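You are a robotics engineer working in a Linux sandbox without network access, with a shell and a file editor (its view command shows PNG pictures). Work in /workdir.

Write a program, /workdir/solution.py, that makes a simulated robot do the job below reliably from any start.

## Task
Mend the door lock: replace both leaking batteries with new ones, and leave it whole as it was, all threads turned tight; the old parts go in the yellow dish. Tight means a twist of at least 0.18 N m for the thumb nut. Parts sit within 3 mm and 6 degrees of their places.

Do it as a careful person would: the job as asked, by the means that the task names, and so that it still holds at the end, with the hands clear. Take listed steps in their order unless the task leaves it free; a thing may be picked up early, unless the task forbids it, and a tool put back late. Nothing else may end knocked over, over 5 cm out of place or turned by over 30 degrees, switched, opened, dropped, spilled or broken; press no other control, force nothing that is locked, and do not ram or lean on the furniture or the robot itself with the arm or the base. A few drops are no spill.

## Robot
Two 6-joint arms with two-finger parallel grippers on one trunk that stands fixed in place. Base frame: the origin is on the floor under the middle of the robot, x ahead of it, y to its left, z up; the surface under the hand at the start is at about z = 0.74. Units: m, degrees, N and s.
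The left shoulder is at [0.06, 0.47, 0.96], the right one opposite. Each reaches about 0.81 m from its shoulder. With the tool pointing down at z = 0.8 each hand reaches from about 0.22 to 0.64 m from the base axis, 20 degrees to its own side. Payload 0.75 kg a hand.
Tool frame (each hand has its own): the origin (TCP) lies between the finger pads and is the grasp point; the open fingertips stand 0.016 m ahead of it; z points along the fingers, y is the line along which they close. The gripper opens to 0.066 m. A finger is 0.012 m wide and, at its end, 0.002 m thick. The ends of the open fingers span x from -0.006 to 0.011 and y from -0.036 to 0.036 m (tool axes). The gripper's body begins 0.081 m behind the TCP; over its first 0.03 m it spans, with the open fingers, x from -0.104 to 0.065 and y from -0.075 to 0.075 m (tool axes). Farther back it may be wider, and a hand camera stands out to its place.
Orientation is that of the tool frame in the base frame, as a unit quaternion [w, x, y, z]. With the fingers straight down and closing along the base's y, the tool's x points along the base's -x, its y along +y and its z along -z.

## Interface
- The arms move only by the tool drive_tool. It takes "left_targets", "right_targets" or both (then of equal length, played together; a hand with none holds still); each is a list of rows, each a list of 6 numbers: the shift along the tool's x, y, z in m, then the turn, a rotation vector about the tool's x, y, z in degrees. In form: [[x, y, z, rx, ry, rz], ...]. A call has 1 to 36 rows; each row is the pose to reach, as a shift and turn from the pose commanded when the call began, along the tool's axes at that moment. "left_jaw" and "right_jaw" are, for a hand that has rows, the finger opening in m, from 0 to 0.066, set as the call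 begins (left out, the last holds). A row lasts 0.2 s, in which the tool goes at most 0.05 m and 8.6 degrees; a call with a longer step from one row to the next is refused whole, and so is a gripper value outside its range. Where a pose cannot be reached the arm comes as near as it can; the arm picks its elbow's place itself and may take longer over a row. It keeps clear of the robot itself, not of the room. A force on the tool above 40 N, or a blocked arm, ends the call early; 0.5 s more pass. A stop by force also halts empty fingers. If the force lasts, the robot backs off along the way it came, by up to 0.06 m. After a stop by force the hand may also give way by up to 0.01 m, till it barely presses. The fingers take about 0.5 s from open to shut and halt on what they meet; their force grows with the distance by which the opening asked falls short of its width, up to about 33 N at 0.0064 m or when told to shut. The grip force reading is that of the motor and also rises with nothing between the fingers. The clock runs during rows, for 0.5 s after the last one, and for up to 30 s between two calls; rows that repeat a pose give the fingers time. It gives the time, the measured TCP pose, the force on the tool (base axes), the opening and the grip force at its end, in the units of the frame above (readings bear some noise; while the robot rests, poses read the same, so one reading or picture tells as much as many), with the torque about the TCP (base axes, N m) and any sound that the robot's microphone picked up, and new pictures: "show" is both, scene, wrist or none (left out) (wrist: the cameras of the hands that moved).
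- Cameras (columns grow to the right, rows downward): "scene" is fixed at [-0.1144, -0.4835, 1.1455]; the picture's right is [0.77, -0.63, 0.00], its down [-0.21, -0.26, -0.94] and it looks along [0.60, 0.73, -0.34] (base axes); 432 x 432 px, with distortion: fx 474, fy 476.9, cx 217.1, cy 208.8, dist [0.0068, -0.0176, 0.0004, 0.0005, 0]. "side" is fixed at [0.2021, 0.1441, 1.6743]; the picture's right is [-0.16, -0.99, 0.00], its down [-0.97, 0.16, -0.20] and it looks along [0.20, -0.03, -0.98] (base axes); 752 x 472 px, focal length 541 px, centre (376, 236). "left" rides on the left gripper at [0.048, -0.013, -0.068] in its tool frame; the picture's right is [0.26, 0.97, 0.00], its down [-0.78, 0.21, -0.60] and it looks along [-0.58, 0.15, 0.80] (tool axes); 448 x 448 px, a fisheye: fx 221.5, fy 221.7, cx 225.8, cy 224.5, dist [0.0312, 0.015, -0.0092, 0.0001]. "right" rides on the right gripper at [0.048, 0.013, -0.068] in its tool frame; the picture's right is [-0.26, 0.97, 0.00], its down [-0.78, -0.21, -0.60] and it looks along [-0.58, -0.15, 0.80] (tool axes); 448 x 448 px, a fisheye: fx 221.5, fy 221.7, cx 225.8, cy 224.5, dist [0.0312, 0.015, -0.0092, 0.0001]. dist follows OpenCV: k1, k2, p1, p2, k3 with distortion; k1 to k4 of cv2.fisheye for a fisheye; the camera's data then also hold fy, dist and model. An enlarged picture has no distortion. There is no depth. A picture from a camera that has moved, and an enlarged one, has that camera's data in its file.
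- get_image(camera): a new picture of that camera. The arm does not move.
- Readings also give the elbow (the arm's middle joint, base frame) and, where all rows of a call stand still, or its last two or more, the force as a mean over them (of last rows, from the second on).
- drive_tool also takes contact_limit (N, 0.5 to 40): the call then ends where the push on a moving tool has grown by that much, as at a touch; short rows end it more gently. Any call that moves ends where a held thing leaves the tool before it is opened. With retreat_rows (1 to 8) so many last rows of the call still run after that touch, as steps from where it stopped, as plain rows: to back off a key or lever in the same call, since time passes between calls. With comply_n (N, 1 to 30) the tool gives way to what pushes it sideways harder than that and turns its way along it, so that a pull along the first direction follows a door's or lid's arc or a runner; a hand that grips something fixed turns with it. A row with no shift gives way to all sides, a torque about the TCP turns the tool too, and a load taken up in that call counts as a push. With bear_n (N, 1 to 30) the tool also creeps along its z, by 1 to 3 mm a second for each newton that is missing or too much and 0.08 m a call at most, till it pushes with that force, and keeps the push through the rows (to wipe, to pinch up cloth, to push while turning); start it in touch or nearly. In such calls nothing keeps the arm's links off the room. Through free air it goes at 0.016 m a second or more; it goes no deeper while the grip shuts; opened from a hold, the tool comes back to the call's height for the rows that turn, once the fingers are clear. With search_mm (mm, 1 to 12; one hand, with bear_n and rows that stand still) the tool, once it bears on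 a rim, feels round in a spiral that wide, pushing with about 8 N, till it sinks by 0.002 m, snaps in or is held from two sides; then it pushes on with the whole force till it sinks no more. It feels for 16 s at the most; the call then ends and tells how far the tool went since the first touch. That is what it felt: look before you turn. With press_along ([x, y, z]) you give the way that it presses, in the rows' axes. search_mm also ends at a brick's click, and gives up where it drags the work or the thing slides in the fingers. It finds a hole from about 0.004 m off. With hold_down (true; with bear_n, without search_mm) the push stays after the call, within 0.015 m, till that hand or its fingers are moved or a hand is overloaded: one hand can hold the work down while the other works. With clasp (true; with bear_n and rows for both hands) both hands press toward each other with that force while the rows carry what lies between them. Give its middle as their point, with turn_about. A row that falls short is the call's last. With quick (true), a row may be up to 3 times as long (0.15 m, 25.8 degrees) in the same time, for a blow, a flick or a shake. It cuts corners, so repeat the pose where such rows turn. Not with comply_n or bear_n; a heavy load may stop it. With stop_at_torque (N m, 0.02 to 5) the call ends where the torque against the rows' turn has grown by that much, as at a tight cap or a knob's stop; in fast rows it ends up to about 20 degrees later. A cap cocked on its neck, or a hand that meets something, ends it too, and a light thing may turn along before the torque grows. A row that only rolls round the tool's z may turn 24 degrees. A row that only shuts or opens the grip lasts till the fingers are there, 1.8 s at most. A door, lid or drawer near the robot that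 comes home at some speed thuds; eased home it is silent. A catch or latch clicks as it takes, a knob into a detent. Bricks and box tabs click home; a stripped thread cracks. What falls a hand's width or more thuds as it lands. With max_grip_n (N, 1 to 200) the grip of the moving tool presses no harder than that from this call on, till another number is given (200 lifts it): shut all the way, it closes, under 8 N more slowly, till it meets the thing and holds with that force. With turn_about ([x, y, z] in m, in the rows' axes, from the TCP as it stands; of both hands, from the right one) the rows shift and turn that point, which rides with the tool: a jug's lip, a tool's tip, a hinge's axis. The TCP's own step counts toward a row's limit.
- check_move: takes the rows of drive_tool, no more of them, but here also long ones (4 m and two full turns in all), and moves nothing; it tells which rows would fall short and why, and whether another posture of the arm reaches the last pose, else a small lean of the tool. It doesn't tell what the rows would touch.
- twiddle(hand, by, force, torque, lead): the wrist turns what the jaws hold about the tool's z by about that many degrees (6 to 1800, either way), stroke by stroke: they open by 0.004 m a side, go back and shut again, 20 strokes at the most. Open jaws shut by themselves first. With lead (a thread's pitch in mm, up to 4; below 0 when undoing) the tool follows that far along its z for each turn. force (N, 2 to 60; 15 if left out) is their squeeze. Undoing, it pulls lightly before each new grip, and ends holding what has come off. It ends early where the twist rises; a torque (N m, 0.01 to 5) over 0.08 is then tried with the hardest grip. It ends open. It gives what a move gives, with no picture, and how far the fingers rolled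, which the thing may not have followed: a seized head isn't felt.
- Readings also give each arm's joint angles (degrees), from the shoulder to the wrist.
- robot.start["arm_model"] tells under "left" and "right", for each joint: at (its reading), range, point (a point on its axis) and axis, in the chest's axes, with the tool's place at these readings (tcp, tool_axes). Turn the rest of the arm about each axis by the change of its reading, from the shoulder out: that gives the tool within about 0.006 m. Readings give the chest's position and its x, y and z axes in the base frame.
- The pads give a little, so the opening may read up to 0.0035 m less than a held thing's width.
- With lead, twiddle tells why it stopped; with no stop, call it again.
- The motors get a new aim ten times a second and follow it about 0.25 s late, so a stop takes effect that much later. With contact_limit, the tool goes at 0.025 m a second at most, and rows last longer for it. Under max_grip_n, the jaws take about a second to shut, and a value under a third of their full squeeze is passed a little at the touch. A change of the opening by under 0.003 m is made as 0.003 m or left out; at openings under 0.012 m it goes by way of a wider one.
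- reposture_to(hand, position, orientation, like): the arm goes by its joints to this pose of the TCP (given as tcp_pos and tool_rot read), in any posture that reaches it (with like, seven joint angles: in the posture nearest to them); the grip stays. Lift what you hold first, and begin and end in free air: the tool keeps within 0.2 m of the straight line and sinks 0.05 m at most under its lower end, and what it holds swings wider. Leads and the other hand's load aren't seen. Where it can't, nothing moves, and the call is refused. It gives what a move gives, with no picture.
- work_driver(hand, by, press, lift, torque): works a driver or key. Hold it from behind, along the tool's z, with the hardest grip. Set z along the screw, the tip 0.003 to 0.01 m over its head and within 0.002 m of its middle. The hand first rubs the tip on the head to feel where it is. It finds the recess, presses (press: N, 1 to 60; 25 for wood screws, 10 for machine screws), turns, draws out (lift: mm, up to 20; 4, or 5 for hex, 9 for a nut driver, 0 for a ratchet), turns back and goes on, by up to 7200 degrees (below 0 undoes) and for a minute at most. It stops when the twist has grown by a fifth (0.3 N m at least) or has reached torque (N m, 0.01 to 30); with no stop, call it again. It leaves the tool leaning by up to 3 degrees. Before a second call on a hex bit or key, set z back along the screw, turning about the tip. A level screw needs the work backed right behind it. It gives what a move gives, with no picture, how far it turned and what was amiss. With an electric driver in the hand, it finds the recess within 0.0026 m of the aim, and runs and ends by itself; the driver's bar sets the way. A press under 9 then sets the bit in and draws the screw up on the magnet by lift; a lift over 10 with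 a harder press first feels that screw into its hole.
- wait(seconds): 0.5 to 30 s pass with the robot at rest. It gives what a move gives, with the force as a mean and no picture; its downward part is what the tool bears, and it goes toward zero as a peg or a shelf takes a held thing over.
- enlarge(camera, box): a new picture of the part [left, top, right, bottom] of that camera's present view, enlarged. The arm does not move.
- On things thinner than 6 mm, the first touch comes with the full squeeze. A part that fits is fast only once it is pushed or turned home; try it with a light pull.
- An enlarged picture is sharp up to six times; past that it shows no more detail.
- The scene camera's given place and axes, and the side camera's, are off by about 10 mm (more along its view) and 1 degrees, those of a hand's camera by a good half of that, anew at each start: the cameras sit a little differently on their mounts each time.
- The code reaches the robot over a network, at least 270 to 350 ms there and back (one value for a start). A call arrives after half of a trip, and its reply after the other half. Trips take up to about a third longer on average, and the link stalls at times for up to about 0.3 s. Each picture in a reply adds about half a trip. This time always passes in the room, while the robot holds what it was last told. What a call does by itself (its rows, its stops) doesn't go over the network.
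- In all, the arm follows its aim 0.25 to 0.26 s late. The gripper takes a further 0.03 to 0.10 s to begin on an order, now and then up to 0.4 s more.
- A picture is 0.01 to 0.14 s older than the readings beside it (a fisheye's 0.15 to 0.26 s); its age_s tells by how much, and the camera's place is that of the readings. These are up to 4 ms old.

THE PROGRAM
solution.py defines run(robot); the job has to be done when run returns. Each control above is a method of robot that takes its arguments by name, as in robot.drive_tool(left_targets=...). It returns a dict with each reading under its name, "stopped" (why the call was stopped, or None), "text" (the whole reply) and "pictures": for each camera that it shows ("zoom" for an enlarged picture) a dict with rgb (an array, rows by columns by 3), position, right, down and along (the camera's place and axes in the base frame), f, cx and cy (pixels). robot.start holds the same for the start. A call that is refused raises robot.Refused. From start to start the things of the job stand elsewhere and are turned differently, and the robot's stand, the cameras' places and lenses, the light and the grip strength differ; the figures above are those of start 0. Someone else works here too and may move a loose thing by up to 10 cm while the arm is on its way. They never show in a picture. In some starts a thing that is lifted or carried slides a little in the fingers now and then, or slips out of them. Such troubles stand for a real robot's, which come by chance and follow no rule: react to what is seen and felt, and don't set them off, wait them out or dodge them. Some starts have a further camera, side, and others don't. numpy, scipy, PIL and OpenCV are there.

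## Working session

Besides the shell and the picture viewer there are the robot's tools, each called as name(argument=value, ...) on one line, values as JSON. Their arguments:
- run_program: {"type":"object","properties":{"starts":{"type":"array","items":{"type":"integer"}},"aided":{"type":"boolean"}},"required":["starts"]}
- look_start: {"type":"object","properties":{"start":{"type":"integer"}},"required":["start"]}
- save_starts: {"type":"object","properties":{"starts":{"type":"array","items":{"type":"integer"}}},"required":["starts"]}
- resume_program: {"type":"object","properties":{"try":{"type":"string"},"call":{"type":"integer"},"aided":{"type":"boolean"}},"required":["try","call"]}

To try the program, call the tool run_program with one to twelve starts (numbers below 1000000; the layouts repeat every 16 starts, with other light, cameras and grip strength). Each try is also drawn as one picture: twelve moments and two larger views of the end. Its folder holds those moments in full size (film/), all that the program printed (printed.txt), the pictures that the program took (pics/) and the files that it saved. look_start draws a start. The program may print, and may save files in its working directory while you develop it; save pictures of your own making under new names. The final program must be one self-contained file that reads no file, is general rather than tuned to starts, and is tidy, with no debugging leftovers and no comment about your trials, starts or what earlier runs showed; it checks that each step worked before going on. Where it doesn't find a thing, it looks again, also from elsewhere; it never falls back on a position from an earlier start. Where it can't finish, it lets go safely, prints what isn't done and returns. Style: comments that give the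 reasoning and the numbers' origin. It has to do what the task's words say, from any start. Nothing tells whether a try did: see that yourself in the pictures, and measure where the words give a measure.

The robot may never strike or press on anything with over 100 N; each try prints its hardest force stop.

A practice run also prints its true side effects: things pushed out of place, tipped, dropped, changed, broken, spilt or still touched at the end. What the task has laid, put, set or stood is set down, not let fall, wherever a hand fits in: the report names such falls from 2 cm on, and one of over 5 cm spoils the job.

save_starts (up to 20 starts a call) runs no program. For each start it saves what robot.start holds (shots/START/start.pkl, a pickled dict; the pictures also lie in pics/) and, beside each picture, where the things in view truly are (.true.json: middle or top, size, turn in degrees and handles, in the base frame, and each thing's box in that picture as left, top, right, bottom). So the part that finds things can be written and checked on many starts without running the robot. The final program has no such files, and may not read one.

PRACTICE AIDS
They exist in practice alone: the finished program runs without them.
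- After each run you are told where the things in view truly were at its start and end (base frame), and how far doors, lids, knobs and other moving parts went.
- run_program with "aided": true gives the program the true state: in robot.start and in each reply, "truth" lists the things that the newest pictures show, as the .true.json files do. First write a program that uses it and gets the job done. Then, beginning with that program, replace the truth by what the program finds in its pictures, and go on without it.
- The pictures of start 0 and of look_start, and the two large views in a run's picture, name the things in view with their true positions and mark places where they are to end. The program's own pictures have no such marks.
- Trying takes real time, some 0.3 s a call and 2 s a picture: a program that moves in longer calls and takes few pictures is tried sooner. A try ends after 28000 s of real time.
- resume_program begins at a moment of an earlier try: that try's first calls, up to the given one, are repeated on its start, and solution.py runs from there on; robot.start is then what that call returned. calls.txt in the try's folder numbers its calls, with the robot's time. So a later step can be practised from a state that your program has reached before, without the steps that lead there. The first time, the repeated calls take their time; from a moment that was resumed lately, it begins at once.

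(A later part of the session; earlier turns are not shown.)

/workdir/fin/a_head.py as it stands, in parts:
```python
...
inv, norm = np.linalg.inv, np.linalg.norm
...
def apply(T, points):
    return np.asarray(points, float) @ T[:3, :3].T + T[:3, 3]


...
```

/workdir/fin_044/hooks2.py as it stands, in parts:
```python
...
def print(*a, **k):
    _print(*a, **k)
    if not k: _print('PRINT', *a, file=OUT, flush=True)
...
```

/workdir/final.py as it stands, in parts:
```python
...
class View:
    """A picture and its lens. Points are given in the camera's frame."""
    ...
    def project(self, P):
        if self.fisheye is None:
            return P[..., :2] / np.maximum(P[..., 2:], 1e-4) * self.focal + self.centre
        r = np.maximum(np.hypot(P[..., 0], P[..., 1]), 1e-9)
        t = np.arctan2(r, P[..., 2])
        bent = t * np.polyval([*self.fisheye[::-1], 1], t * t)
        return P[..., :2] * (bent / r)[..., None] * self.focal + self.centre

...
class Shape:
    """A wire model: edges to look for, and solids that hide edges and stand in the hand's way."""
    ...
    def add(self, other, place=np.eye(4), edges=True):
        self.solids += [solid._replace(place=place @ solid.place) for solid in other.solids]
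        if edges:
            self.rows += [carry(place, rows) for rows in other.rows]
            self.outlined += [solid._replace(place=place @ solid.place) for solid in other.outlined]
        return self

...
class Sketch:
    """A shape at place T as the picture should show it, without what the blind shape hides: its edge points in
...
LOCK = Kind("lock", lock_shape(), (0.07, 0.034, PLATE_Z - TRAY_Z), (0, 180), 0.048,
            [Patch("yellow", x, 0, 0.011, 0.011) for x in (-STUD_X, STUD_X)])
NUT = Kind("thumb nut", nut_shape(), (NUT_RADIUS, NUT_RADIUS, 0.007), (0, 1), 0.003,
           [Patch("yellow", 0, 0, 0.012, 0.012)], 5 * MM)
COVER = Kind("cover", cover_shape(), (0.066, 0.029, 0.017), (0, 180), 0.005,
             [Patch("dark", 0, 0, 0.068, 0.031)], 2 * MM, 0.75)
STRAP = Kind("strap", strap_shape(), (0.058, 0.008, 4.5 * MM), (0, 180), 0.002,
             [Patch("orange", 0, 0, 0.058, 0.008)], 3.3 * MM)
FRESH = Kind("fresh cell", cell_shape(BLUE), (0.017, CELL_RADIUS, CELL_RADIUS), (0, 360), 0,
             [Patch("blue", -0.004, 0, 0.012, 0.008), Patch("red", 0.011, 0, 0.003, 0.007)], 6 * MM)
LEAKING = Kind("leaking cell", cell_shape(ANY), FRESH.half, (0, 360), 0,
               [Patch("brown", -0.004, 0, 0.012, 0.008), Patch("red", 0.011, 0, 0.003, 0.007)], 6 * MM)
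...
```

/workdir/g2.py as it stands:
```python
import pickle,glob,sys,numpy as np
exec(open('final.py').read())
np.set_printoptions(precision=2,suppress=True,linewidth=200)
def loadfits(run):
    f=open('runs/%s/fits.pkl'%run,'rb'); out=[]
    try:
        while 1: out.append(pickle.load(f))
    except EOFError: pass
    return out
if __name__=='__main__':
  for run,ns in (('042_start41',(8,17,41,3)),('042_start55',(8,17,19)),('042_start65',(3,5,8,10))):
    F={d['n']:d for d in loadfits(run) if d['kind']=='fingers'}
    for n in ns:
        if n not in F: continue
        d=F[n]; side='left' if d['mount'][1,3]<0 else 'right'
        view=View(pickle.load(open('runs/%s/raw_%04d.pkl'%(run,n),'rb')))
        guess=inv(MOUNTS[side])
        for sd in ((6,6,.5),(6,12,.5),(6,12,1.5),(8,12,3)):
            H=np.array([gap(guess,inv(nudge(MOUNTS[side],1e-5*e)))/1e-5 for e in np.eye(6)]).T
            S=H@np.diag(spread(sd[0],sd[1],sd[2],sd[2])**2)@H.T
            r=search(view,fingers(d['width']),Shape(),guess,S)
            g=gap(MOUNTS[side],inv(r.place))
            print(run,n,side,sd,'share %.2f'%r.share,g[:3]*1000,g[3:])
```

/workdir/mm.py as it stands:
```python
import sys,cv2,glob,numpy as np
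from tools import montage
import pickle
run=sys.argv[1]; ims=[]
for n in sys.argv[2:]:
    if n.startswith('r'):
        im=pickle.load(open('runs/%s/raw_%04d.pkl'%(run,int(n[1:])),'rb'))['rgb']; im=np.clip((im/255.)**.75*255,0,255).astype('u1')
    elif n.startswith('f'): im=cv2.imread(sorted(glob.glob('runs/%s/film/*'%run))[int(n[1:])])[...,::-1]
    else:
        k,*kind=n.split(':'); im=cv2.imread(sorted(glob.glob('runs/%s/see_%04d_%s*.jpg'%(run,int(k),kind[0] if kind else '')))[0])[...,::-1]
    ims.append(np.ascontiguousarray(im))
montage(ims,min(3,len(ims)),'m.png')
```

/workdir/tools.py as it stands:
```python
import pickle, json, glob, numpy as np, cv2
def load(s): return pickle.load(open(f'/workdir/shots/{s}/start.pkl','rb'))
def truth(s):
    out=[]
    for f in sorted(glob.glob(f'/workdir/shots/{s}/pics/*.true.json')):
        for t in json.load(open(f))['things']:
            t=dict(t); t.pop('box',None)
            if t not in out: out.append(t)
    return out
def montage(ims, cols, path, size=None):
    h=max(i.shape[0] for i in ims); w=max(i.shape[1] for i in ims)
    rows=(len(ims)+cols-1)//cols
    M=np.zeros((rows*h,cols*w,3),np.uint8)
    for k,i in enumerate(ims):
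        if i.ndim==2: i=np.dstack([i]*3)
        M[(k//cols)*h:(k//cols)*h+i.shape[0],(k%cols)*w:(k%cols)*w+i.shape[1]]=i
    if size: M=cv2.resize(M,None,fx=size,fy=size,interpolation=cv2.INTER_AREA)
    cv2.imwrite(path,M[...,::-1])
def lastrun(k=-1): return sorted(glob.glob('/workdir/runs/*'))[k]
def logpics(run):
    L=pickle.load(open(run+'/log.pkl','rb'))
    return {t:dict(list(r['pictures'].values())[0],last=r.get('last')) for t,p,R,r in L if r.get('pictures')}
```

```bash
cd /workdir; grep -n "CHECKPOINT\|again" runs/045_start58/log.txt; awk '/CHECKPOINT 11 /,0' runs/045_start58/log.txt | cut -c1-190 | grep -v "probe\|tray \|cell rest\|yellow dish" | sed -n '1,40p;75,175p'
```

```text
50:CHECKPOINT 0 call 26
120:CHECKPOINT 1 call 92
174:CHECKPOINT 2 call 150
192:CHECKPOINT 3 call 167
210:CHECKPOINT 4 call 184
235:CHECKPOINT 5 call 206
260:CHECKPOINT 6 call 234
311:CHECKPOINT 7 call 289
365:CHECKPOINT 8 call 347
370:CHECKPOINT 9 call 349
400:CHECKPOINT 10 call 378
429:CHECKPOINT 11 call 407
503:CHECKPOINT 12 call 498
536:PRINT Trying again, as the thumb nut did not go in.
571:PRINT Trying again, as the thumb nut did not go in.
585:PRINT Trying again, as the thumb nut slipped out of the fingers.
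623:PRINT Trying again, as the thumb nut did not go in.
660:PRINT Trying again, as the thumb nut did not go in.
692:PRINT Trying again, as the thumb nut did not go in.
727:PRINT Trying again, as the thumb nut did not go in.
759:PRINT Trying again, as the thumb nut did not go in.
CHECKPOINT 11 call 407
STEP 11 put on and tighten a thumb nut
   cheapest 0.03 ['left', 90, 0, 0, 0]
   see #409 l thumb nut  share 0.92 n 56 chi 1 moved [-0.6 -0.7 -0.2] [ 0.  0. -0.]
   cheapest 0.03 ['left', 90, 0, 0, 0]
   see #411 l thumb nut  share 0.92 n 56 chi 1 moved [-0.4  0.1 -0. ] [-0.1 -0.   0. ]
    settle l #414 t 970 p [303.  212.6 785. ] err [-0.1  0.7  1.4] rot [0.3 0.1 0.2] w 36.0 F [-4.5, 5.7, -1.0] q6 12
lower True l #415 t 973 p [302.7 211.4 762.9] err [-0.3 -0.6 -0.7] rot [-0.1  0.2  0.1] w 36.0 F [-0.6, 0.4, -2.7] q6 12
      shut l #416 t 975 p [303.3 211.  763.3]  w 24.9 F [3.5, -3.0, -0.9] q6 12
lifts True l #417 t 977 p [303.7 209.6 775.7]  w 24.9 F [4.4, -6.1, -2.3] q6 12
   see #419 l thumb nut  share 0.87 n 55 chi 3 moved [-0.2  1.5 -0.7] [ 1.5 -0.1 -0. ]
   see #419 l thumb nut  share 0.87 n 55 chi 3 moved [-0.2  1.5 -0.7] [ 1.5 -0.1 -0. ]
   see #421 l thumb nut  share 0.93 n 53 chi 0 moved [-0.2  0.2 -0.3] [ 0.5  0.5 -0. ]
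   see #422 l lock       share 0.81 n 44 chi 1 moved [-0.9 -0.8 -0.3] [-0.1  0.2 -0.1]
    settle l #423 t 987 p [329.8 119.5 833.2] err [ 0.3  0.2 -1.5] rot [ 0.  -0.1  0.2] w 24.9 F [7.8, -10.5, -1.7] q6 59
    settle l #424 t 989 p [329.9 119.1 827.4] err [ 0.4 -0.2  0.7] rot [-0.2 -0.2 -0. ] w 24.9 F [-1.2, 1.4, -2.8] q6 59
   see #425 l thumb nut  share 0.92 n 53 chi 0 moved [-0.2  0.2 -0.3] [ 0.6  0.5 -0. ]
    settle l #425 t 989 p [329.9 119.1 827.4] err [ 0.4 -0.2  0.7] rot [-0.2 -0.2 -0. ] w 24.9 F [-1.2, 1.4, -2.8] q6 59
      push l #426 t 992 p [329.4 119.5 820.6] err [-0.2  0.2  1.2] rot [-0. -0. -0.] w 24.9 F [0.1, 1.6, 4.9] q6 59
 turn True l #427 t 996 p [329.9 119.6 818.2]  w 24.6 F [2.1, -2.2, 2.3] q6 -160
   see #431 l lock       share 0.95 n 127 chi 2 moved [0.2 0.4 0.2] [ 0.1  0.3 -0.4]
   see #431 l thumb nut  share 0.95 n 56 chi 0 moved [ 0.1 -0.  -0.1] [-0.1  0.1 -0. ]
    settle l #433 t 1008 p [329.3 119.  820.1] err [-0.5 -0.5  1.6] rot [-0.   0.2  0.1] w 35.7 F [-0.8, 1.0, -2.4] q6 160
 shut h5.3 l #434 t 1010 p [329.7 119.2 820.2]  w 24.3 F [3.4, -2.5, -1.0] q6 160
      push l #435 t 1011 p [329.6 119.1 820.3] err [-0.2 -0.1  3.1] rot [-0.1 -0.   0. ] w 24.3 F [1.6, -0.9, 14.8] q6 160
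 turn True l #436 t 1015 p [330.  119.4 819.5]  w 24.3 F [-5.7, 7.9, 6.7] q6 -160
   see #440 l lock       share 0.97 n 118 chi 0 moved [-0.1  0.2  0.2] [ 0.   0.1 -0. ]
   see #440 l thumb nut  share 0.96 n 56 chi 0 moved [ 0. -0.  0.] [-0.1  0.1 -0. ]
    settle l #441 t 1025 p [330.  119.4 817.3] err [ 0.1  0.  -0.3] rot [ 0.1 -0.   0. ] w 36.3 F [0.2, 0.5, -3.1] q6 159
 shut h4.4 l #442 t 1027 p [329.5 119.1 817.7]  w 24.9 F [-0.7, 0.2, -0.7] q6 160
      push l #443 t 1028 p [329.7 119.  817.6] err [ 0.2 -0.1  2.9] rot [-0.1 -0.1  0. ] w 24.9 F [1.5, -1.5, 15.4] q6 160
 turn True l #444 t 1034 p [329.8 119.  816.7]  w 24.9 F [-2.5, 4.8, 8.0] q6 -159
   see #448 l lock       share 0.97 n 118 chi 1 moved [ 0.2 -0.2  0.3] [ 0.1  0.1 -0.1]
   see #448 l thumb nut  share 0.95 n 56 chi 0 moved [ 0.1 -0.1  0.2] [-0.1  0.  -0. ]
    settle l #449 t 1044 p [330.3 119.1 817. ] err [ 0.7 -0.3  0.1] rot [ 0.1 -0.4  0.4] w 36.0 F [1.3, -2.5, -3.2] q6 160
 shut h3.6 l #450 t 1046 p [329.6 118.6 816.9]  w 24.3 F [-0.9, 0.5, 0.2] q6 160
 turn True l #451 t 1051 p [328.9 119.9 816.5]  w 24.3 F [0.5, 0.6, -0.1] q6 -159
   see #455 l lock       share 0.97 n 118 chi 5 moved [-0.  -0.8  0.3] [ 0.1  0.1 -0.4]
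   see #455 l thumb nut  share 0.95 n 56 chi 1 moved [ 0.  -0.2  0.3] [-0.1  0.1 -0. ]
    settle l #456 t 1061 p [328.5 120.4 817.5] err [-0.2  0.5  1.3] rot [0.6 0.  0.4] w 36.3 F [-0.8, 0.5, -2.6] q6 160
    settle l #503 t 1166 p [451.3 161.3 784.2] err [-0.1 -0.5 -0. ] rot [-0.2  0.1  0. ] w 36.0 F [-5.6, 3.5, -1.9] q6 3
lower True l #504 t 1169 p [451.5 161.5 763.3] err [ 0.  -0.3 -0.9] rot [ 0.  -0.1  0.1] w 36.0 F [6.4, -5.9, -1.8] q6 3
      shut l #505 t 1171 p [451.1 161.1 763.3]  w 24.3 F [4.4, -3.5, 0.0] q6 3
lifts True l #506 t 1173 p [450.7 161.4 776.9]  w 24.3 F [-3.3, 3.4, -2.0] q6 4
   see #508 l thumb nut  share 0.88 n 52 chi 3 moved [-0.1  0.6 -1.6] [ 1.6 -0.2 -0. ]
   see #508 l thumb nut  share 0.88 n 52 chi 3 moved [-0.1  0.6 -1.6] [ 1.6 -0.2 -0. ]
   see #510 l thumb nut  share 0.89 n 52 chi 1 moved [-0.2  0.  -0.3] [ 0.5 -0.1 -0. ]
   see #511 l lock       share 0.71 n 51 chi 4 moved [ 1.9  0.6 -0.1] [ 0.  -0.2  0.2]
    settle l #512 t 1183 p [386.  198.6 837.2] err [-0.4 -1.4  1.5] rot [-0.2 -0.2  0.1] w 24.3 F [5.1, -5.5, -2.2] q6 60
    settle l #513 t 1184 p [385.7 199.9 828.9] err [-0.8 -0.2  1.3] rot [-0.  -0.1  0. ] w 24.3 F [-4.0, 3.7, -1.8] q6 59
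   see #514 l thumb nut  share 0.91 n 52 chi 1 moved [-0.3  0.1 -0.3] [ 0.4 -0.1 -0. ]
    settle l #515 t 1187 p [386.9 200.2 829.3] err [0.4 0.2 1.7] rot [-0.  -0.2  0. ] w 24.3 F [-6.5, 6.1, -3.5] q6 59
      push l #516 t 1189 p [387.3 199.8 823.3] err [ 0.8 -0.3  2. ] rot [-0.3 -0.4  0.1] w 24.3 F [-4.0, 4.1, 6.5] q6 59
      push l #517 t 1191 p [388.2 198.4 823.2] err [ 1.7 -1.7  6.2] rot [-0.6 -0.7 -0.1] w 24.3 F [-8.6, 7.9, 12.0] q6 59
    WIGGLE l #518 t 1198 p [389.8 196.7 823.3]  w 24.3 F [-7.3, 4.3, 10.2] q6 59
lifts True l #519 t 1200 p [389.8 196.  837.8]  w 24.3 F [0.5, 0.6, -2.7] q6 59
   see #521 l lock       share 0.97 n 40 chi 2 moved [-2.6  0.3 -0.5] [ 0.  -0.1  0.3]
   cheapest 0.78 [[0.464, 0.174, 0.746], -126.335, 0]
   see #524 l thumb nut  share 0.90 n 51 chi 0 moved [-0.3  0.1 -0.2] [ 0.2  0.3 -0. ]
lower True l #526 t 1213 p [463.2 174.5 763.5] err [-0.5  0.2 -0.8] rot [0.1 0.1 0.1] w 24.3 F [-4.6, 5.2, -2.6] q6 56
   see #529 l thumb nut  share 0.95 n 56 chi 0 moved [ 0.9  0.1 -0.1] [-0.  0. -0.]
PRINT Trying again, as the thumb nut did not go in.
   cheapest 0.00 ['left', 90, 0, 0, 0]
   see #533 l thumb nut  share 0.93 n 56 chi 0 moved [ 0.2 -0.3  0. ] [-0. -0.  0.]
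   cheapest 0.00 ['left', 90, 0, 0, 0]
   see #535 l thumb nut  share 0.94 n 56 chi 1 moved [-0.5  0.1 -0.1] [-0. -0.  0.]
    settle l #537 t 1233 p [463.1 174.  783.7] err [ 0.3 -0.4 -0.1] rot [ 0.2  0.1 -0.2] w 36.3 F [3.5, -1.6, -2.1] q6 0
lower True l #538 t 1235 p [462.1 173.6 763.7] err [-0.7 -0.8  0. ] rot [-0.1  0.1 -0.2] w 36.3 F [-1.2, 0.5, -1.1] q6 0
      shut l #539 t 1237 p [463.4 174.2 763.9]  w 24.3 F [7.2, -5.4, 0.0] q6 0
lifts True l #540 t 1239 p [464.8 172.8 779.7]  w 24.3 F [5.0, -4.7, -0.4] q6 0
   see #542 l thumb nut  share 0.88 n 50 chi 2 moved [-0.   1.3 -1. ] [ 1.4 -0.  -0. ]
   see #542 l thumb nut  share 0.88 n 50 chi 2 moved [-0.   1.3 -1. ] [ 1.4 -0.  -0. ]
   see #544 l thumb nut  share 0.91 n 50 chi 0 moved [-0.2  0.1 -0.2] [ 0.5  0.5 -0. ]
   see #545 l lock       share 0.74 n 51 chi 1 moved [ 1.   0.1 -0.1] [ 0.1 -0.1  0. ]
    settle l #546 t 1249 p [386.1 199.9 836.2] err [ 0.1 -0.1  0.2] rot [-0.  -0.1  0.2] w 24.3 F [0.3, -0.1, -3.0] q6 60
    settle l #547 t 1251 p [385.8 199.8 829.1] err [-0.2 -0.2  1.2] rot [ 0.   0.  -0.2] w 24.3 F [-3.4, 2.0, -1.6] q6 59
   see #548 l thumb nut  share 0.92 n 50 chi 0 moved [-0.2  0.1 -0.2] [ 0.5  0.5 -0. ]
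    settle l #548 t 1251 p [385.8 199.8 829.1] err [-0.2 -0.2  1.2] rot [ 0.   0.  -0.2] w 24.3 F [-3.4, 2.0, -1.6] q6 59
      push l #549 t 1254 p [387.1 199.1 823.1] err [ 1.  -0.9  2. ] rot [ 0.1 -0.2 -0.1] w 24.3 F [1.6, -1.1, 11.0] q6 59
      push l #550 t 1256 p [387.4 198.9 822.6] err [ 1.3 -1.1  5.4] rot [-0.1 -0.4 -0.1] w 24.3 F [2.4, -3.2, 16.7] q6 59
    WIGGLE l #551 t 1262 p [388.2 198.  822.8]  w 24.3 F [4.0, -2.9, 15.3] q6 59
      push l #552 t 1265 p [388.2 197.9 822.9] err [ 2.1 -2.1  7.6] rot [-0.6 -0.8  0.2] w 24.3 F [-7.3, 7.7, 12.5] q6 60
    WIGGLE l #553 t 1271 p [388.3 196.8 822.4]  w 24.3 F [-0.8, 1.1, 13.9] q6 60
lifts True l #554 t 1274 p [388.2 195.8 837.2]  w 24.3 F [0.0, -1.6, -3.7] q6 60
   see #556 l lock       share 0.97 n 45 chi 3 moved [-3.6  0.5 -1. ] [-0.  -0.   0.3]
   cheapest 0.78 [[0.464, 0.174, 0.746], -125.797, 0]
   see #559 l thumb nut  share 0.90 n 51 chi 2 moved [-0.2  0.1  0.3] [1.  2.7 0. ]
   see #559 l thumb nut  share 0.90 n 51 chi 2 moved [-0.2  0.1  0.3] [1.  2.7 0. ]
lower True l #561 t 1287 p [463.4 175.3 763.4] err [-0.4  0.9 -0.9] rot [ 0.2  0.2 -0.1] w 24.3 F [7.1, -5.7, -1.8] q6 53
   see #564 l thumb nut  share 0.94 n 56 chi 0 moved [ 0.8 -0.7  0.1] [-0.1  0.   0. ]
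PRINT Trying again, as the thumb nut did not go in.
   cheapest 0.00 ['left', 90, 0, 0, 0]
   see #568 l thumb nut  share 0.93 n 56 chi 1 moved [ 0.3 -0.3  0.1] [-0.  -0.1  0. ]
   cheapest 0.00 ['left', 90, 0, 0, 0]
   see #570 l thumb nut  share 0.94 n 56 chi 0 moved [-0.1  0.1 -0.1] [-0. -0.  0.]
    settle l #572 t 1306 p [461.6 175.2 784.9] err [-0.5 -0.   1. ] rot [0.  0.3 0.1] w 36.3 F [-4.4, 4.1, -1.0] q6 1
lower True l #573 t 1309 p [461.5 175.6 763.6] err [-0.5  0.4 -0.3] rot [0.  0.  0.1] w 36.3 F [-0.6, 0.4, -0.3] q6 1
      shut l #574 t 1311 p [461.3 174.3 763.9]  w 24.3 F [-4.1, 3.0, -0.5] q6 1
lifts True l #575 t 1313 p [460.9 174.4 777.3]  w 24.3 F [-5.5, 4.4, -2.0] q6 1
   see #577 l thumb nut  share 0.87 n 50 chi 3 moved [ 0.   1.3 -1.5] [ 1.4 -0.  -0. ]
   see #577 l thumb nut  share 0.87 n 50 chi 3 moved [ 0.   1.3 -1.5] [ 1.4 -0.  -0. ]
   #578 drive_tool: stopped in row 10 (left hand): the held thing left the tool; the commanded pose is now the measured one []
PRINT Trying again, as the thumb nut slipped out of the fingers.
   spots thumb nut [[332.0, 120.0, 803.0, 0], [440.0, 142.0, 803.0, 0]]
   spots thumb nut [[334.0, 104.0, 769.0, 0], [456.0, 128.0, 769.0, 0]]
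   spots thumb nut [[466.0, 122.0, 753.0, 0], [336.0, 96.0, 753.0, 0]]
   see #583 l thumb nut  share 0.96 n 56 chi 0 moved [-0.3  1.6  2.5] [ 0.  -0.4  0. ]
   FOUND thumb nut [465.36 123.86 755.13] None
   cheapest 0.03 ['left', 330, 0, 0, 0]
   see #585 l thumb nut  share 0.92 n 56 chi 1 moved [-2.2 -1.  -0.2] [0.1 0.2 0. ]
   cheapest 0.03 ['left', 330, 0, 0, 0]
   see #587 l thumb nut  share 0.94 n 56 chi 1 moved [ 0.9  0.2 -1.3] [0.1 0.2 0. ]
    settle l #591 t 1342 p [463.1 122.4 785. ] err [-0.1 -0.2 -0.2] rot [ 0.1 -0.   0.1] w 35.7 F [-8.0, 6.1, -2.2] q6 12
lower True l #592 t 1345 p [464.1 121.1 765.9] err [ 0.9 -1.5  0.7] rot [-0.1 -0.2  0.1] w 35.7 F [-3.8, 3.2, -1.0] q6 12
      shut l #593 t 1346 p [464.3 121.2 766.1]  w 24.3 F [-2.6, 2.1, -0.3] q6 11
lifts True l #594 t 1349 p [465.2 120.8 779.8]  w 24.3 F [8.3, -7.7, -1.8] q6 11
   see #596 l thumb nut  share 0.88 n 50 chi 2 moved [ 1.  -0.5 -1.3] [-0.7 -1.1 -0. ]
   see #596 l thumb nut  share 0.88 n 50 chi 2 moved [ 1.  -0.5 -1.3] [-0.7 -1.1 -0. ]
   see #598 l thumb nut  share 0.92 n 50 chi 0 moved [-0.2  0.1 -0.3] [ 0.4  0.5 -0. ]
   see #599 l lock       share 0.78 n 52 chi 0 moved [ 0.4 -0.3 -0.1] [-0.1 -0.1  0.2]
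    settle l #600 t 1358 p [388.5 200.5 836.6] err [ 1.5  0.1 -0.3] rot [-0.2 -0.3  0. ] w 24.3 F [2.3, -2.3, -2.7] q6 59
    settle l #603 t 1363 p [387.  199.8 829.3] err [-0.  -0.6  0.3] rot [-0.2 -0.2 -0.1] w 24.3 F [2.1, -2.0, -0.9] q6 59
   see #604 l thumb nut  share 0.92 n 50 chi 0 moved [-0.2  0.1 -0.2] [ 0.4  0.5 -0. ]
    settle l #607 t 1369 p [388.  200.2 830. ] err [ 1.  -0.2  1. ] rot [-0.  -0.5 -0.2] w 24.3 F [0.1, 0.2, -2.6] q6 60
      push l #608 t 1371 p [387.6 200.5 825.5] err [0.5 0.1 3.5] rot [-0.3 -0.5  0. ] w 24.3 F [2.4, 0.0, 11.8] q6 60
      push l #609 t 1373 p [389.4 199.2 825.6] err [ 2.2 -1.2  7.3] rot [-0.7 -0.9  0.2] w 24.3 F [-7.1, 7.9, 11.7] q6 60
    WIGGLE l #610 t 1380 p [391.9 196.8 825.8]  w 24.3 F [-1.9, 3.0, 10.3] q6 60
lifts True l #611 t 1382 p [391.5 196.  840.4]  w 24.3 F [2.2, -2.4, -1.7] q6 59
   see #613 l lock       share 0.94 n 40 chi 2 moved [-2.5  0.5 -0.6] [0. 0. 0.]
   cheapest 0.75 [[0.464, 0.174, 0.746], -125.592, 0]
   see #616 l thumb nut  share 0.90 n 50 chi 0 moved [-0.2  0.1 -0.3] [ 0.3  0.5 -0. ]
lower True l #618 t 1394 p [465.8 175.1 766.3] err [1.  0.4 0.7] rot [0.1 0.1 0.2] w 24.3 F [-1.8, 0.9, -2.3] q6 56
   see #621 l thumb nut  share 0.95 n 56 chi 1 moved [ 0.6 -0.6  1. ] [-0.1  0.1  0. ]
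PRINT Trying again, as the thumb nut did not go in.
   cheapest 0.00 ['left', 90, 0, 0, 0]
   see #625 l thumb nut  share 0.92 n 56 chi 0 moved [ 0.1 -0.2  0.1] [-0.  0.  0.]
   cheapest 0.00 ['left', 90, 0, 0, 0]
   see #627 l thumb nut  share 0.94 n 56 chi 0 moved [-0.3 -0.1  0. ] [-0. -0.  0.]
    settle l #628 t 1413 p [463.8 175.4 785.1] err [0.  0.3 0.8] rot [-0.  -0.   0.2] w 36.3 F [-9.1, 6.6, -1.0] q6 2
lower True l #629 t 1415 p [463.5 175.7 763.5] err [-0.4  0.6 -0.7] rot [0.1 0.2 0.1] w 36.3 F [1.3, 0.8, -1.8] q6 1
      shut l #630 t 1417 p [464.1 175.  763.6]  w 24.3 F [1.4, -2.2, 0.0] q6 1
```

```bash
cd /workdir; python3 mm.py 045_start58 510 511:lock 514 521:lock 545:lock 556:lock; awk '/CHECKPOINT 11 /,0' runs/045_start58/log.txt | cut -c1-190 | grep -v "probe\|tray \|cell rest\|yellow dish" | sed -n '176,300p' | grep "lock\|push\|WIG\|again"; awk '/CHECKPOINT 10 /,/CHECKPOINT 11 /' runs/045_start58/log.txt | cut -c1-190
```

```text
   see #636 l lock       share 0.77 n 51 chi 0 moved [ 0.5 -0.1 -0.1] [ 0.  -0.1 -0.1]
      push l #644 t 1440 p [384.8 199.6 823.6] err [-0.6 -0.1  2.2] rot [ 0.1 -0.1  0. ] w 24.3 F [-3.0, 0.5, 7.7] q6 59
      push l #645 t 1442 p [385.3 199.3 823.4] err [-0.  -0.4  6.8] rot [-0.  -0.3  0.1] w 24.3 F [-6.6, 4.0, 14.5] q6 59
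    WIGGLE l #646 t 1449 p [387.5 197.4 822.9]  w 24.3 F [-4.2, 4.4, 11.4] q6 59
      push l #647 t 1451 p [387.5 197.4 822.8] err [ 2.1 -2.4  8.2] rot [-0.7 -0.8  0.1] w 24.3 F [-0.9, 1.1, 15.2] q6 59
    WIGGLE l #648 t 1458 p [387.4 197.3 822.6]  w 24.3 F [0.5, -0.8, 16.5] q6 59
      push l #649 t 1460 p [387.5 197.1 822.5] err [ 2.1 -2.6  9.9] rot [-0.7 -0.9  0.2] w 24.3 F [-1.8, 2.0, 18.4] q6 59
    WIGGLE l #650 t 1467 p [387.6 196.  821.8]  w 24.3 F [2.0, -2.1, 19.6] q6 59
   see #653 l lock       share 0.96 n 84 chi 3 moved [-3.4  0.1 -0.3] [-0.1 -0.   0.1]
PRINT Trying again, as the thumb nut did not go in.
   see #679 l lock       share 0.74 n 51 chi 0 moved [-0.1  0.2 -0.1] [ 0.1 -0.  -0.1]
      push l #686 t 1532 p [386.4 200.  823.7] err [0.5 0.1 2.7] rot [-0.2 -0.3  0. ] w 24.3 F [-5.0, 4.8, 10.7] q6 59
      push l #687 t 1534 p [387.6 199.1 824. ] err [ 1.7 -0.7  6.6] rot [-0.5 -0.5  0.1] w 24.3 F [-6.5, 5.3, 13.9] q6 59
    WIGGLE l #688 t 1540 p [389.8 196.8 823.5]  w 24.3 F [2.9, -2.4, 13.0] q6 59
   see #691 l lock       share 0.97 n 39 chi 3 moved [-3.5  0.5 -0.8] [ 0.  -0.   0.2]
PRINT Trying again, as the thumb nut did not go in.
   see #715 l lock       share 0.76 n 51 chi 0 moved [ 0.   0.3 -0.1] [ 0.1 -0.   0. ]
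      push l #723 t 1603 p [387.2 198.7 824.4] err [ 1.4 -1.1  2.2] rot [-0.3 -0.5 -0.1] w 24.3 F [-6.2, 4.1, 4.2] q6 59
      push l #724 t 1605 p [387.6 198.5 823.9] err [ 1.8 -1.3  6.1] rot [-0.4 -0.6 -0. ] w 24.3 F [4.4, -2.8, 14.5] q6 59
    WIGGLE l #725 t 1612 p [387.8 198.  823.3]  w 24.3 F [-1.4, 1.7, 12.4] q6 60
      push l #726 t 1614 p [387.8 197.9 823.3] err [ 2.  -1.9  7.6] rot [-0.6 -0.8 -0. ] w 24.3 F [-4.5, 2.7, 13.2] q6 59
    WIGGLE l #727 t 1621 p [388.6 197.6 823.1]  w 24.3 F [1.1, -1.1, 14.8] q6 60
   see #730 l lock       share 0.97 n 35 chi 4 moved [-3.8  0.4 -1.3] [-0.   0.   0.2]
PRINT Trying again, as the thumb nut did not go in.
   see #755 l lock       share 0.72 n 52 chi 0 moved [ 0.   0.1 -0.1] [-0.  -0.   0.2]
      push l #767 t 1692 p [386.1 200.5 825. ] err [0.1 0.7 2.3] rot [-0.1 -0.2  0.1] w 24.6 F [-7.3, 6.3, 7.6] q6 59
      push l #768 t 1694 p [386.4 200.3 824.8] err [0.4 0.5 6.4] rot [ 0.  -0.3  0.2] w 24.6 F [-7.7, 8.8, 14.1] q6 60
    WIGGLE l #769 t 1701 p [388.6 197.5 824.5]  w 24.3 F [-0.2, -0.8, 12.8] q6 59
   see #772 l lock       share 0.97 n 79 chi 4 moved [-3.8 -0.  -0.6] [-0.1 -0.   0.1]
PRINT Trying again, as the thumb nut did not go in.
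CHECKPOINT 10 call 378
STEP 10 put on the cover
   cheapest 0.13 ['left', 0, 0, 0, 0]
   see #380 l tray       share 0.78 n 108 chi 4 moved [-2.4 -1.6  2.7] [-0.5  0.3 -0. ]
   see #380 l cover      share 1.09 n 204 chi 8 moved [-0.7 -3.1  0.4] [-0.3  0.   0.7]
   cheapest 0.13 ['left', 0, 0, 0, 0]
   see #382 l cover      share 1.16 n 204 chi 1 moved [-0.2  0.1 -0.3] [-0. -0.  0.]
    settle l #384 t 915 p [303.4 307.8 798.5] err [ 0.6 -0.1  1.2] rot [ 0.1 -0.2  0. ] w 65.7 F [-4.7, 4.2, 1.5] q6 -52
lower True l #386 t 919 p [304.3 306.1 777.7] err [ 1.5 -1.8  0.4] rot [-0.3 -0.1 -0.1] w 65.7 F [4.8, -2.0, 0.8] q6 -53
      shut l #387 t 921 p [303.2 306.5 777.7]  w 57.0 F [-2.5, 1.5, 0.9] q6 -53
lifts True l #388 t 924 p [303.1 306.7 790.3]  w 57.0 F [8.2, -4.0, -4.8] q6 -53
   see #390 l cover      share 1.02 n 165 chi 2 moved [-0.4  0.  -0.9] [ 0.3 -0.2  0.3]
      probe cover  1.02 [-0.4  0.  -0.9] [ 0.3 -0.2  0.3] obj 306
   see #390 l cover      share 1.02 n 165 chi 2 moved [-0.4  0.  -0.9] [ 0.3 -0.2  0.3]
   see #392 l cover      share 1.02 n 168 chi 0 moved [-0.1  0.   0.1] [ 0.1 -0.1  0.1]
      probe cover  1.02 [-0.1  0.   0.1] [ 0.1 -0.1  0.1] obj 16
   see #392 l cover      share 1.02 n 168 chi 0 moved [-0.1  0.   0.1] [ 0.1 -0.1  0.1]
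   see #393 l lock       share 0.80 n 182 chi 2 moved [ 0.  -2.1 -0.7] [-0.4 -0.2  0. ]
    settle l #395 t 936 p [355.7 157.5 849.1] err [-0.1  1.1  0.4] rot [ 0.1  0.1 -0.1] w 57.0 F [-3.1, 3.6, -3.3] q6 -79
    settle l #398 t 941 p [355.9 157.  810. ] err [-0.1  0.6  0.2] rot [ 0.4 -0.1 -0.3] w 57.0 F [2.5, -2.1, -1.3] q6 -78
   see #399 l cover      share 1.07 n 173 chi 10 moved [-0.   0.  -3.1] [-0.1 -0.6 -0.3]
      probe cover  1.07 [-0.   0.  -3.1] [-0.1 -0.6 -0.3] obj 4542
   see #399 l cover      share 1.07 n 173 chi 10 moved [-0.   0.  -3.1] [-0.1 -0.6 -0.3]
    settle l #400 t 944 p [355.8 156.3 811.5] err [-0.1  0.1 -1.2] rot [ 0.1  0.1 -0.1] w 57.0 F [0.4, -0.7, -4.1] q6 -77
      push l #401 t 946 p [356.  156.1 804.5] err [ 0.1 -0.1  0.9] rot [-0.2 -0.2 -0.1] w 57.0 F [2.4, -1.9, 4.7] q6 -77
      push l #402 t 948 p [356.7 155.5 797.7] err [ 0.8 -0.7  1.2] rot [-0.2 -0.2 -0. ] w 57.0 F [-4.5, 6.2, 6.9] q6 -77
   see #407 l lock       share 0.87 n 107 chi 2 moved [-0.1  1.2  0.7] [ 0.1 -0.1  0. ]
   see #407 l cover      share 1.24 n 186 chi 1 moved [ 0.6  0.6 -0.4] [-0.2 -0.6 -0. ]
      probe cover seated 1.24 [ 0.6  0.6 -0.4] [-0.2 -0.6 -0. ] obj 192
CHECKPOINT 11 call 407
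```

View /workdir/m.png

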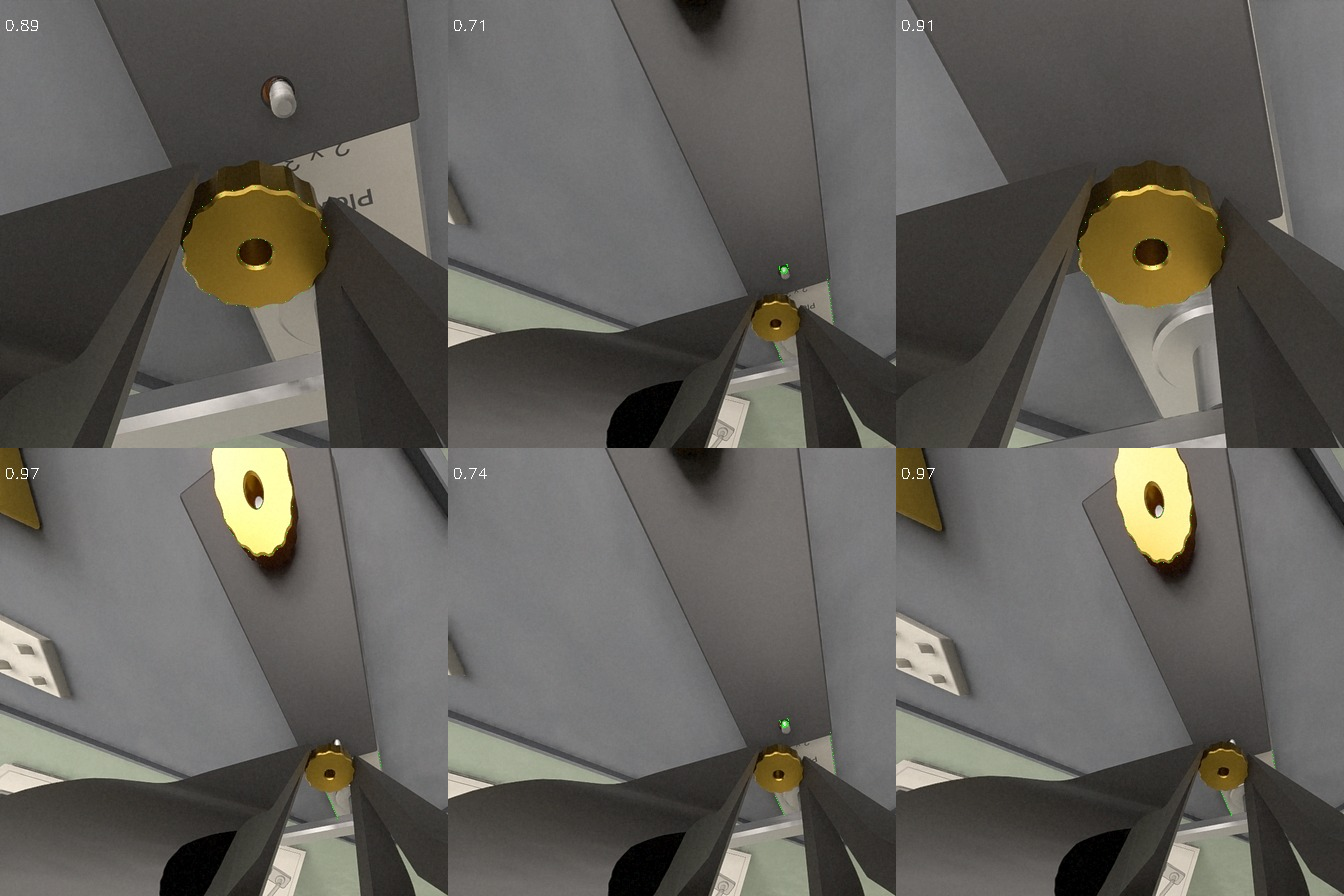

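```bash
cd /workdir; cat > i5.py <<'E'
import sys,pickle,cv2,numpy as np
from g2 import *
from tools import montage
run=sys.argv[1]; F=loadfits(run); ims=[]
for n in map(int,sys.argv[2:]):
    d=[d for d in F if d['n']==n and d['kind']=='lock'][0]
    view=View(pickle.load(open('runs/%s/raw_%04d.pkl'%(run,n),'rb')))
    own=Shape().add(LOCK.shape)
    K={k.name:k for k in (NUT,COVER,STRAP,FRESH,LEAKING)}
    for name,place in d['parts']: own.add(K[name].shape,place,name==NUT.name)
    c=min((view.project(apply(d['found'],[s*.05,0,.04])) for s in (1,-1)),key=lambda p:norm(p-[224,224]))
    x0,y0=(c-30).astype(int); k=7
    im=np.clip((view.image/255.)**.75*255,0,255).astype('u1')[y0:y0+64,x0:x0+64]
    im=cv2.resize(im,None,fx=k,fy=k,interpolation=cv2.INTER_CUBIC)
    for T,col in ((d['guess'],(255,0,0)),(d['found'],(0,255,0))):
        for u in Sketch(view,own,T,Shape()).pixels: cv2.circle(im,tuple(np.round((u-[x0,y0]+.5)*k).astype(int)),2,col,-1)
    ims.append(im); print(n,np.sqrt(np.diag(d['S']))*[1000,1000,1000,1,1,1])
montage(ims,3,'m.png')
E
python3 i5.py 045_start58 422 511 545 599 636 755; awk '/CHECKPOINT 11 /,/CHECKPOINT 12 /' runs/045_start58/log.txt | cut -c1-150 | tail -32
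```

```text
422 [1.18 1.28 0.79 0.3  0.29 0.44]
511 [1.04 1.3  0.78 0.29 0.26 0.47]
545 [1.2  1.34 0.92 0.32 0.29 0.5 ]
599 [1.49 1.82 1.19 0.41 0.33 0.58]
636 [1.23 1.36 1.02 0.35 0.33 0.52]
755 [1.23 1.37 1.01 0.35 0.34 0.52]
   see #455 l thumb nut  share 0.95 n 56 chi 1 moved [ 0.  -0.2  0.3] [-0.1  0.1 -0. ]
    settle l #456 t 1061 p [328.5 120.4 817.5] err [-0.2  0.5  1.3] rot [0.6 0.  0.4] w 36.3 F [-0.8, 0.5, -2.6] q6 160
 shut h2.8 l #457 t 1063 p [328.4 120.3 817.6]  w 24.6 F [-0.9, -0.1, -0.2] q6 160
 turn True l #458 t 1066 p [328.2 120.6 817.2]  w 24.6 F [3.1, -4.7, 0.4] q6 -159
   see #462 l lock       share 0.97 n 119 chi 1 moved [-0.2 -0.2  0.3] [ 0.1  0.  -0.2]
   see #462 l thumb nut  share 0.95 n 56 chi 0 moved [-0.  -0.1  0.3] [-0.1  0.  -0. ]
    settle l #464 t 1078 p [328.7 120.4 816.4] err [0.2 0.1 0.9] rot [ 0.1 -0.1 -0.2] w 36.6 F [-0.9, -0.1, -1.9] q6 159
 shut h2.1 l #465 t 1080 p [328.5 120.2 816.5]  w 24.9 F [-0.3, -0.2, 0.8] q6 159
 turn True l #466 t 1084 p [328.5 120.5 816.1]  w 24.9 F [-3.4, 4.4, -0.6] q6 -159
   see #470 l lock       share 0.97 n 119 chi 1 moved [-0.1 -0.4  0.1] [0.  0.1 0. ]
   see #470 l thumb nut  share 0.95 n 56 chi 0 moved [ 0.  -0.1  0.1] [-0.  0. -0.]
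    settle l #471 t 1094 p [328.7 120.2 815.4] err [ 0.4 -0.3  0.8] rot [-0.2 -0.2  0. ] w 35.7 F [-2.5, 3.2, -2.8] q6 159
 shut h1.3 l #472 t 1096 p [328.  120.3 815.7]  w 24.3 F [-5.3, 5.8, -0.4] q6 159
 turn True l #474 t 1112 p [328.1 120.6 815. ]  w 24.3 F [3.5, -4.2, 0.1] q6 -159
   see #478 l lock       share 0.96 n 117 chi 2 moved [-0.1 -0.6  0.2] [ 0.   0.  -0.2]
   see #478 l thumb nut  share 0.94 n 56 chi 0 moved [ 0.  -0.1  0.2] [-0.  0. -0.]
    settle l #479 t 1122 p [328.3 121.3 815.8] err [0.6 0.4 1.9] rot [ 0.2 -0.2  1. ] w 36.3 F [0.3, -0.6, -0.7] q6 160
 shut h0.6 l #480 t 1124 p [327.9 120.8 815.8]  w 24.9 F [-0.4, -0.1, -0.2] q6 160
   #481 drive_tool: stopped in row 9 (left hand): the torque grew by the amount asked; the commanded pose is now the measured one []
turn False l #481 t 1127 p [327.8 120.8 815.7]  w 24.9 F [2.7, -3.5, 1.3] q6 116
   see #485 l lock       share 0.96 n 125 chi 4 moved [ 0.3  0.8 -0.1] [-0.   0.1  0.3]
   see #485 l thumb nut  share 0.95 n 56 chi 0 moved [ 0.1  0.1 -0.2] [-0.1  0.   0. ]
    settle l #488 t 1138 p [327.3 122.9 815.5] err [-0.3  0.5  1.8] rot [0.3 0.  0.7] w 35.7 F [0.5, -0.3, -4.1] q6 161
 shut h0.3 l #489 t 1140 p [327.2 122.8 815.6]  w 24.6 F [3.3, -4.4, -0.2] q6 161
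   #490 drive_tool: stopped in row 4 (left hand): the torque grew by the amount asked; the commanded pose is now the measured one []
turn False l #490 t 1141 p [327.5 123.2 815.6]  w 24.3 F [4.6, -4.3, 2.7] q6 155
 turn True l #491 t 1143 p [327.5 123.2 815.6]  w 24.3 F [-0.7, 1.6, 1.0] q6 155
      settled twist 0.28
   see #498 l lock       share 0.96 n 102 chi 2 moved [ 0.8 -0.4  0.1] [ 0.  0. -0.]
   see #498 l thumb nut  share 0.95 n 56 chi 1 moved [0.3 0.1 0.9] [-0.8  0.2  0. ]
      probe thumb nut seated 0.95 [0.3 0.1 0.9] [-0.8  0.2  0. ] obj 2
CHECKPOINT 12 call 498
```

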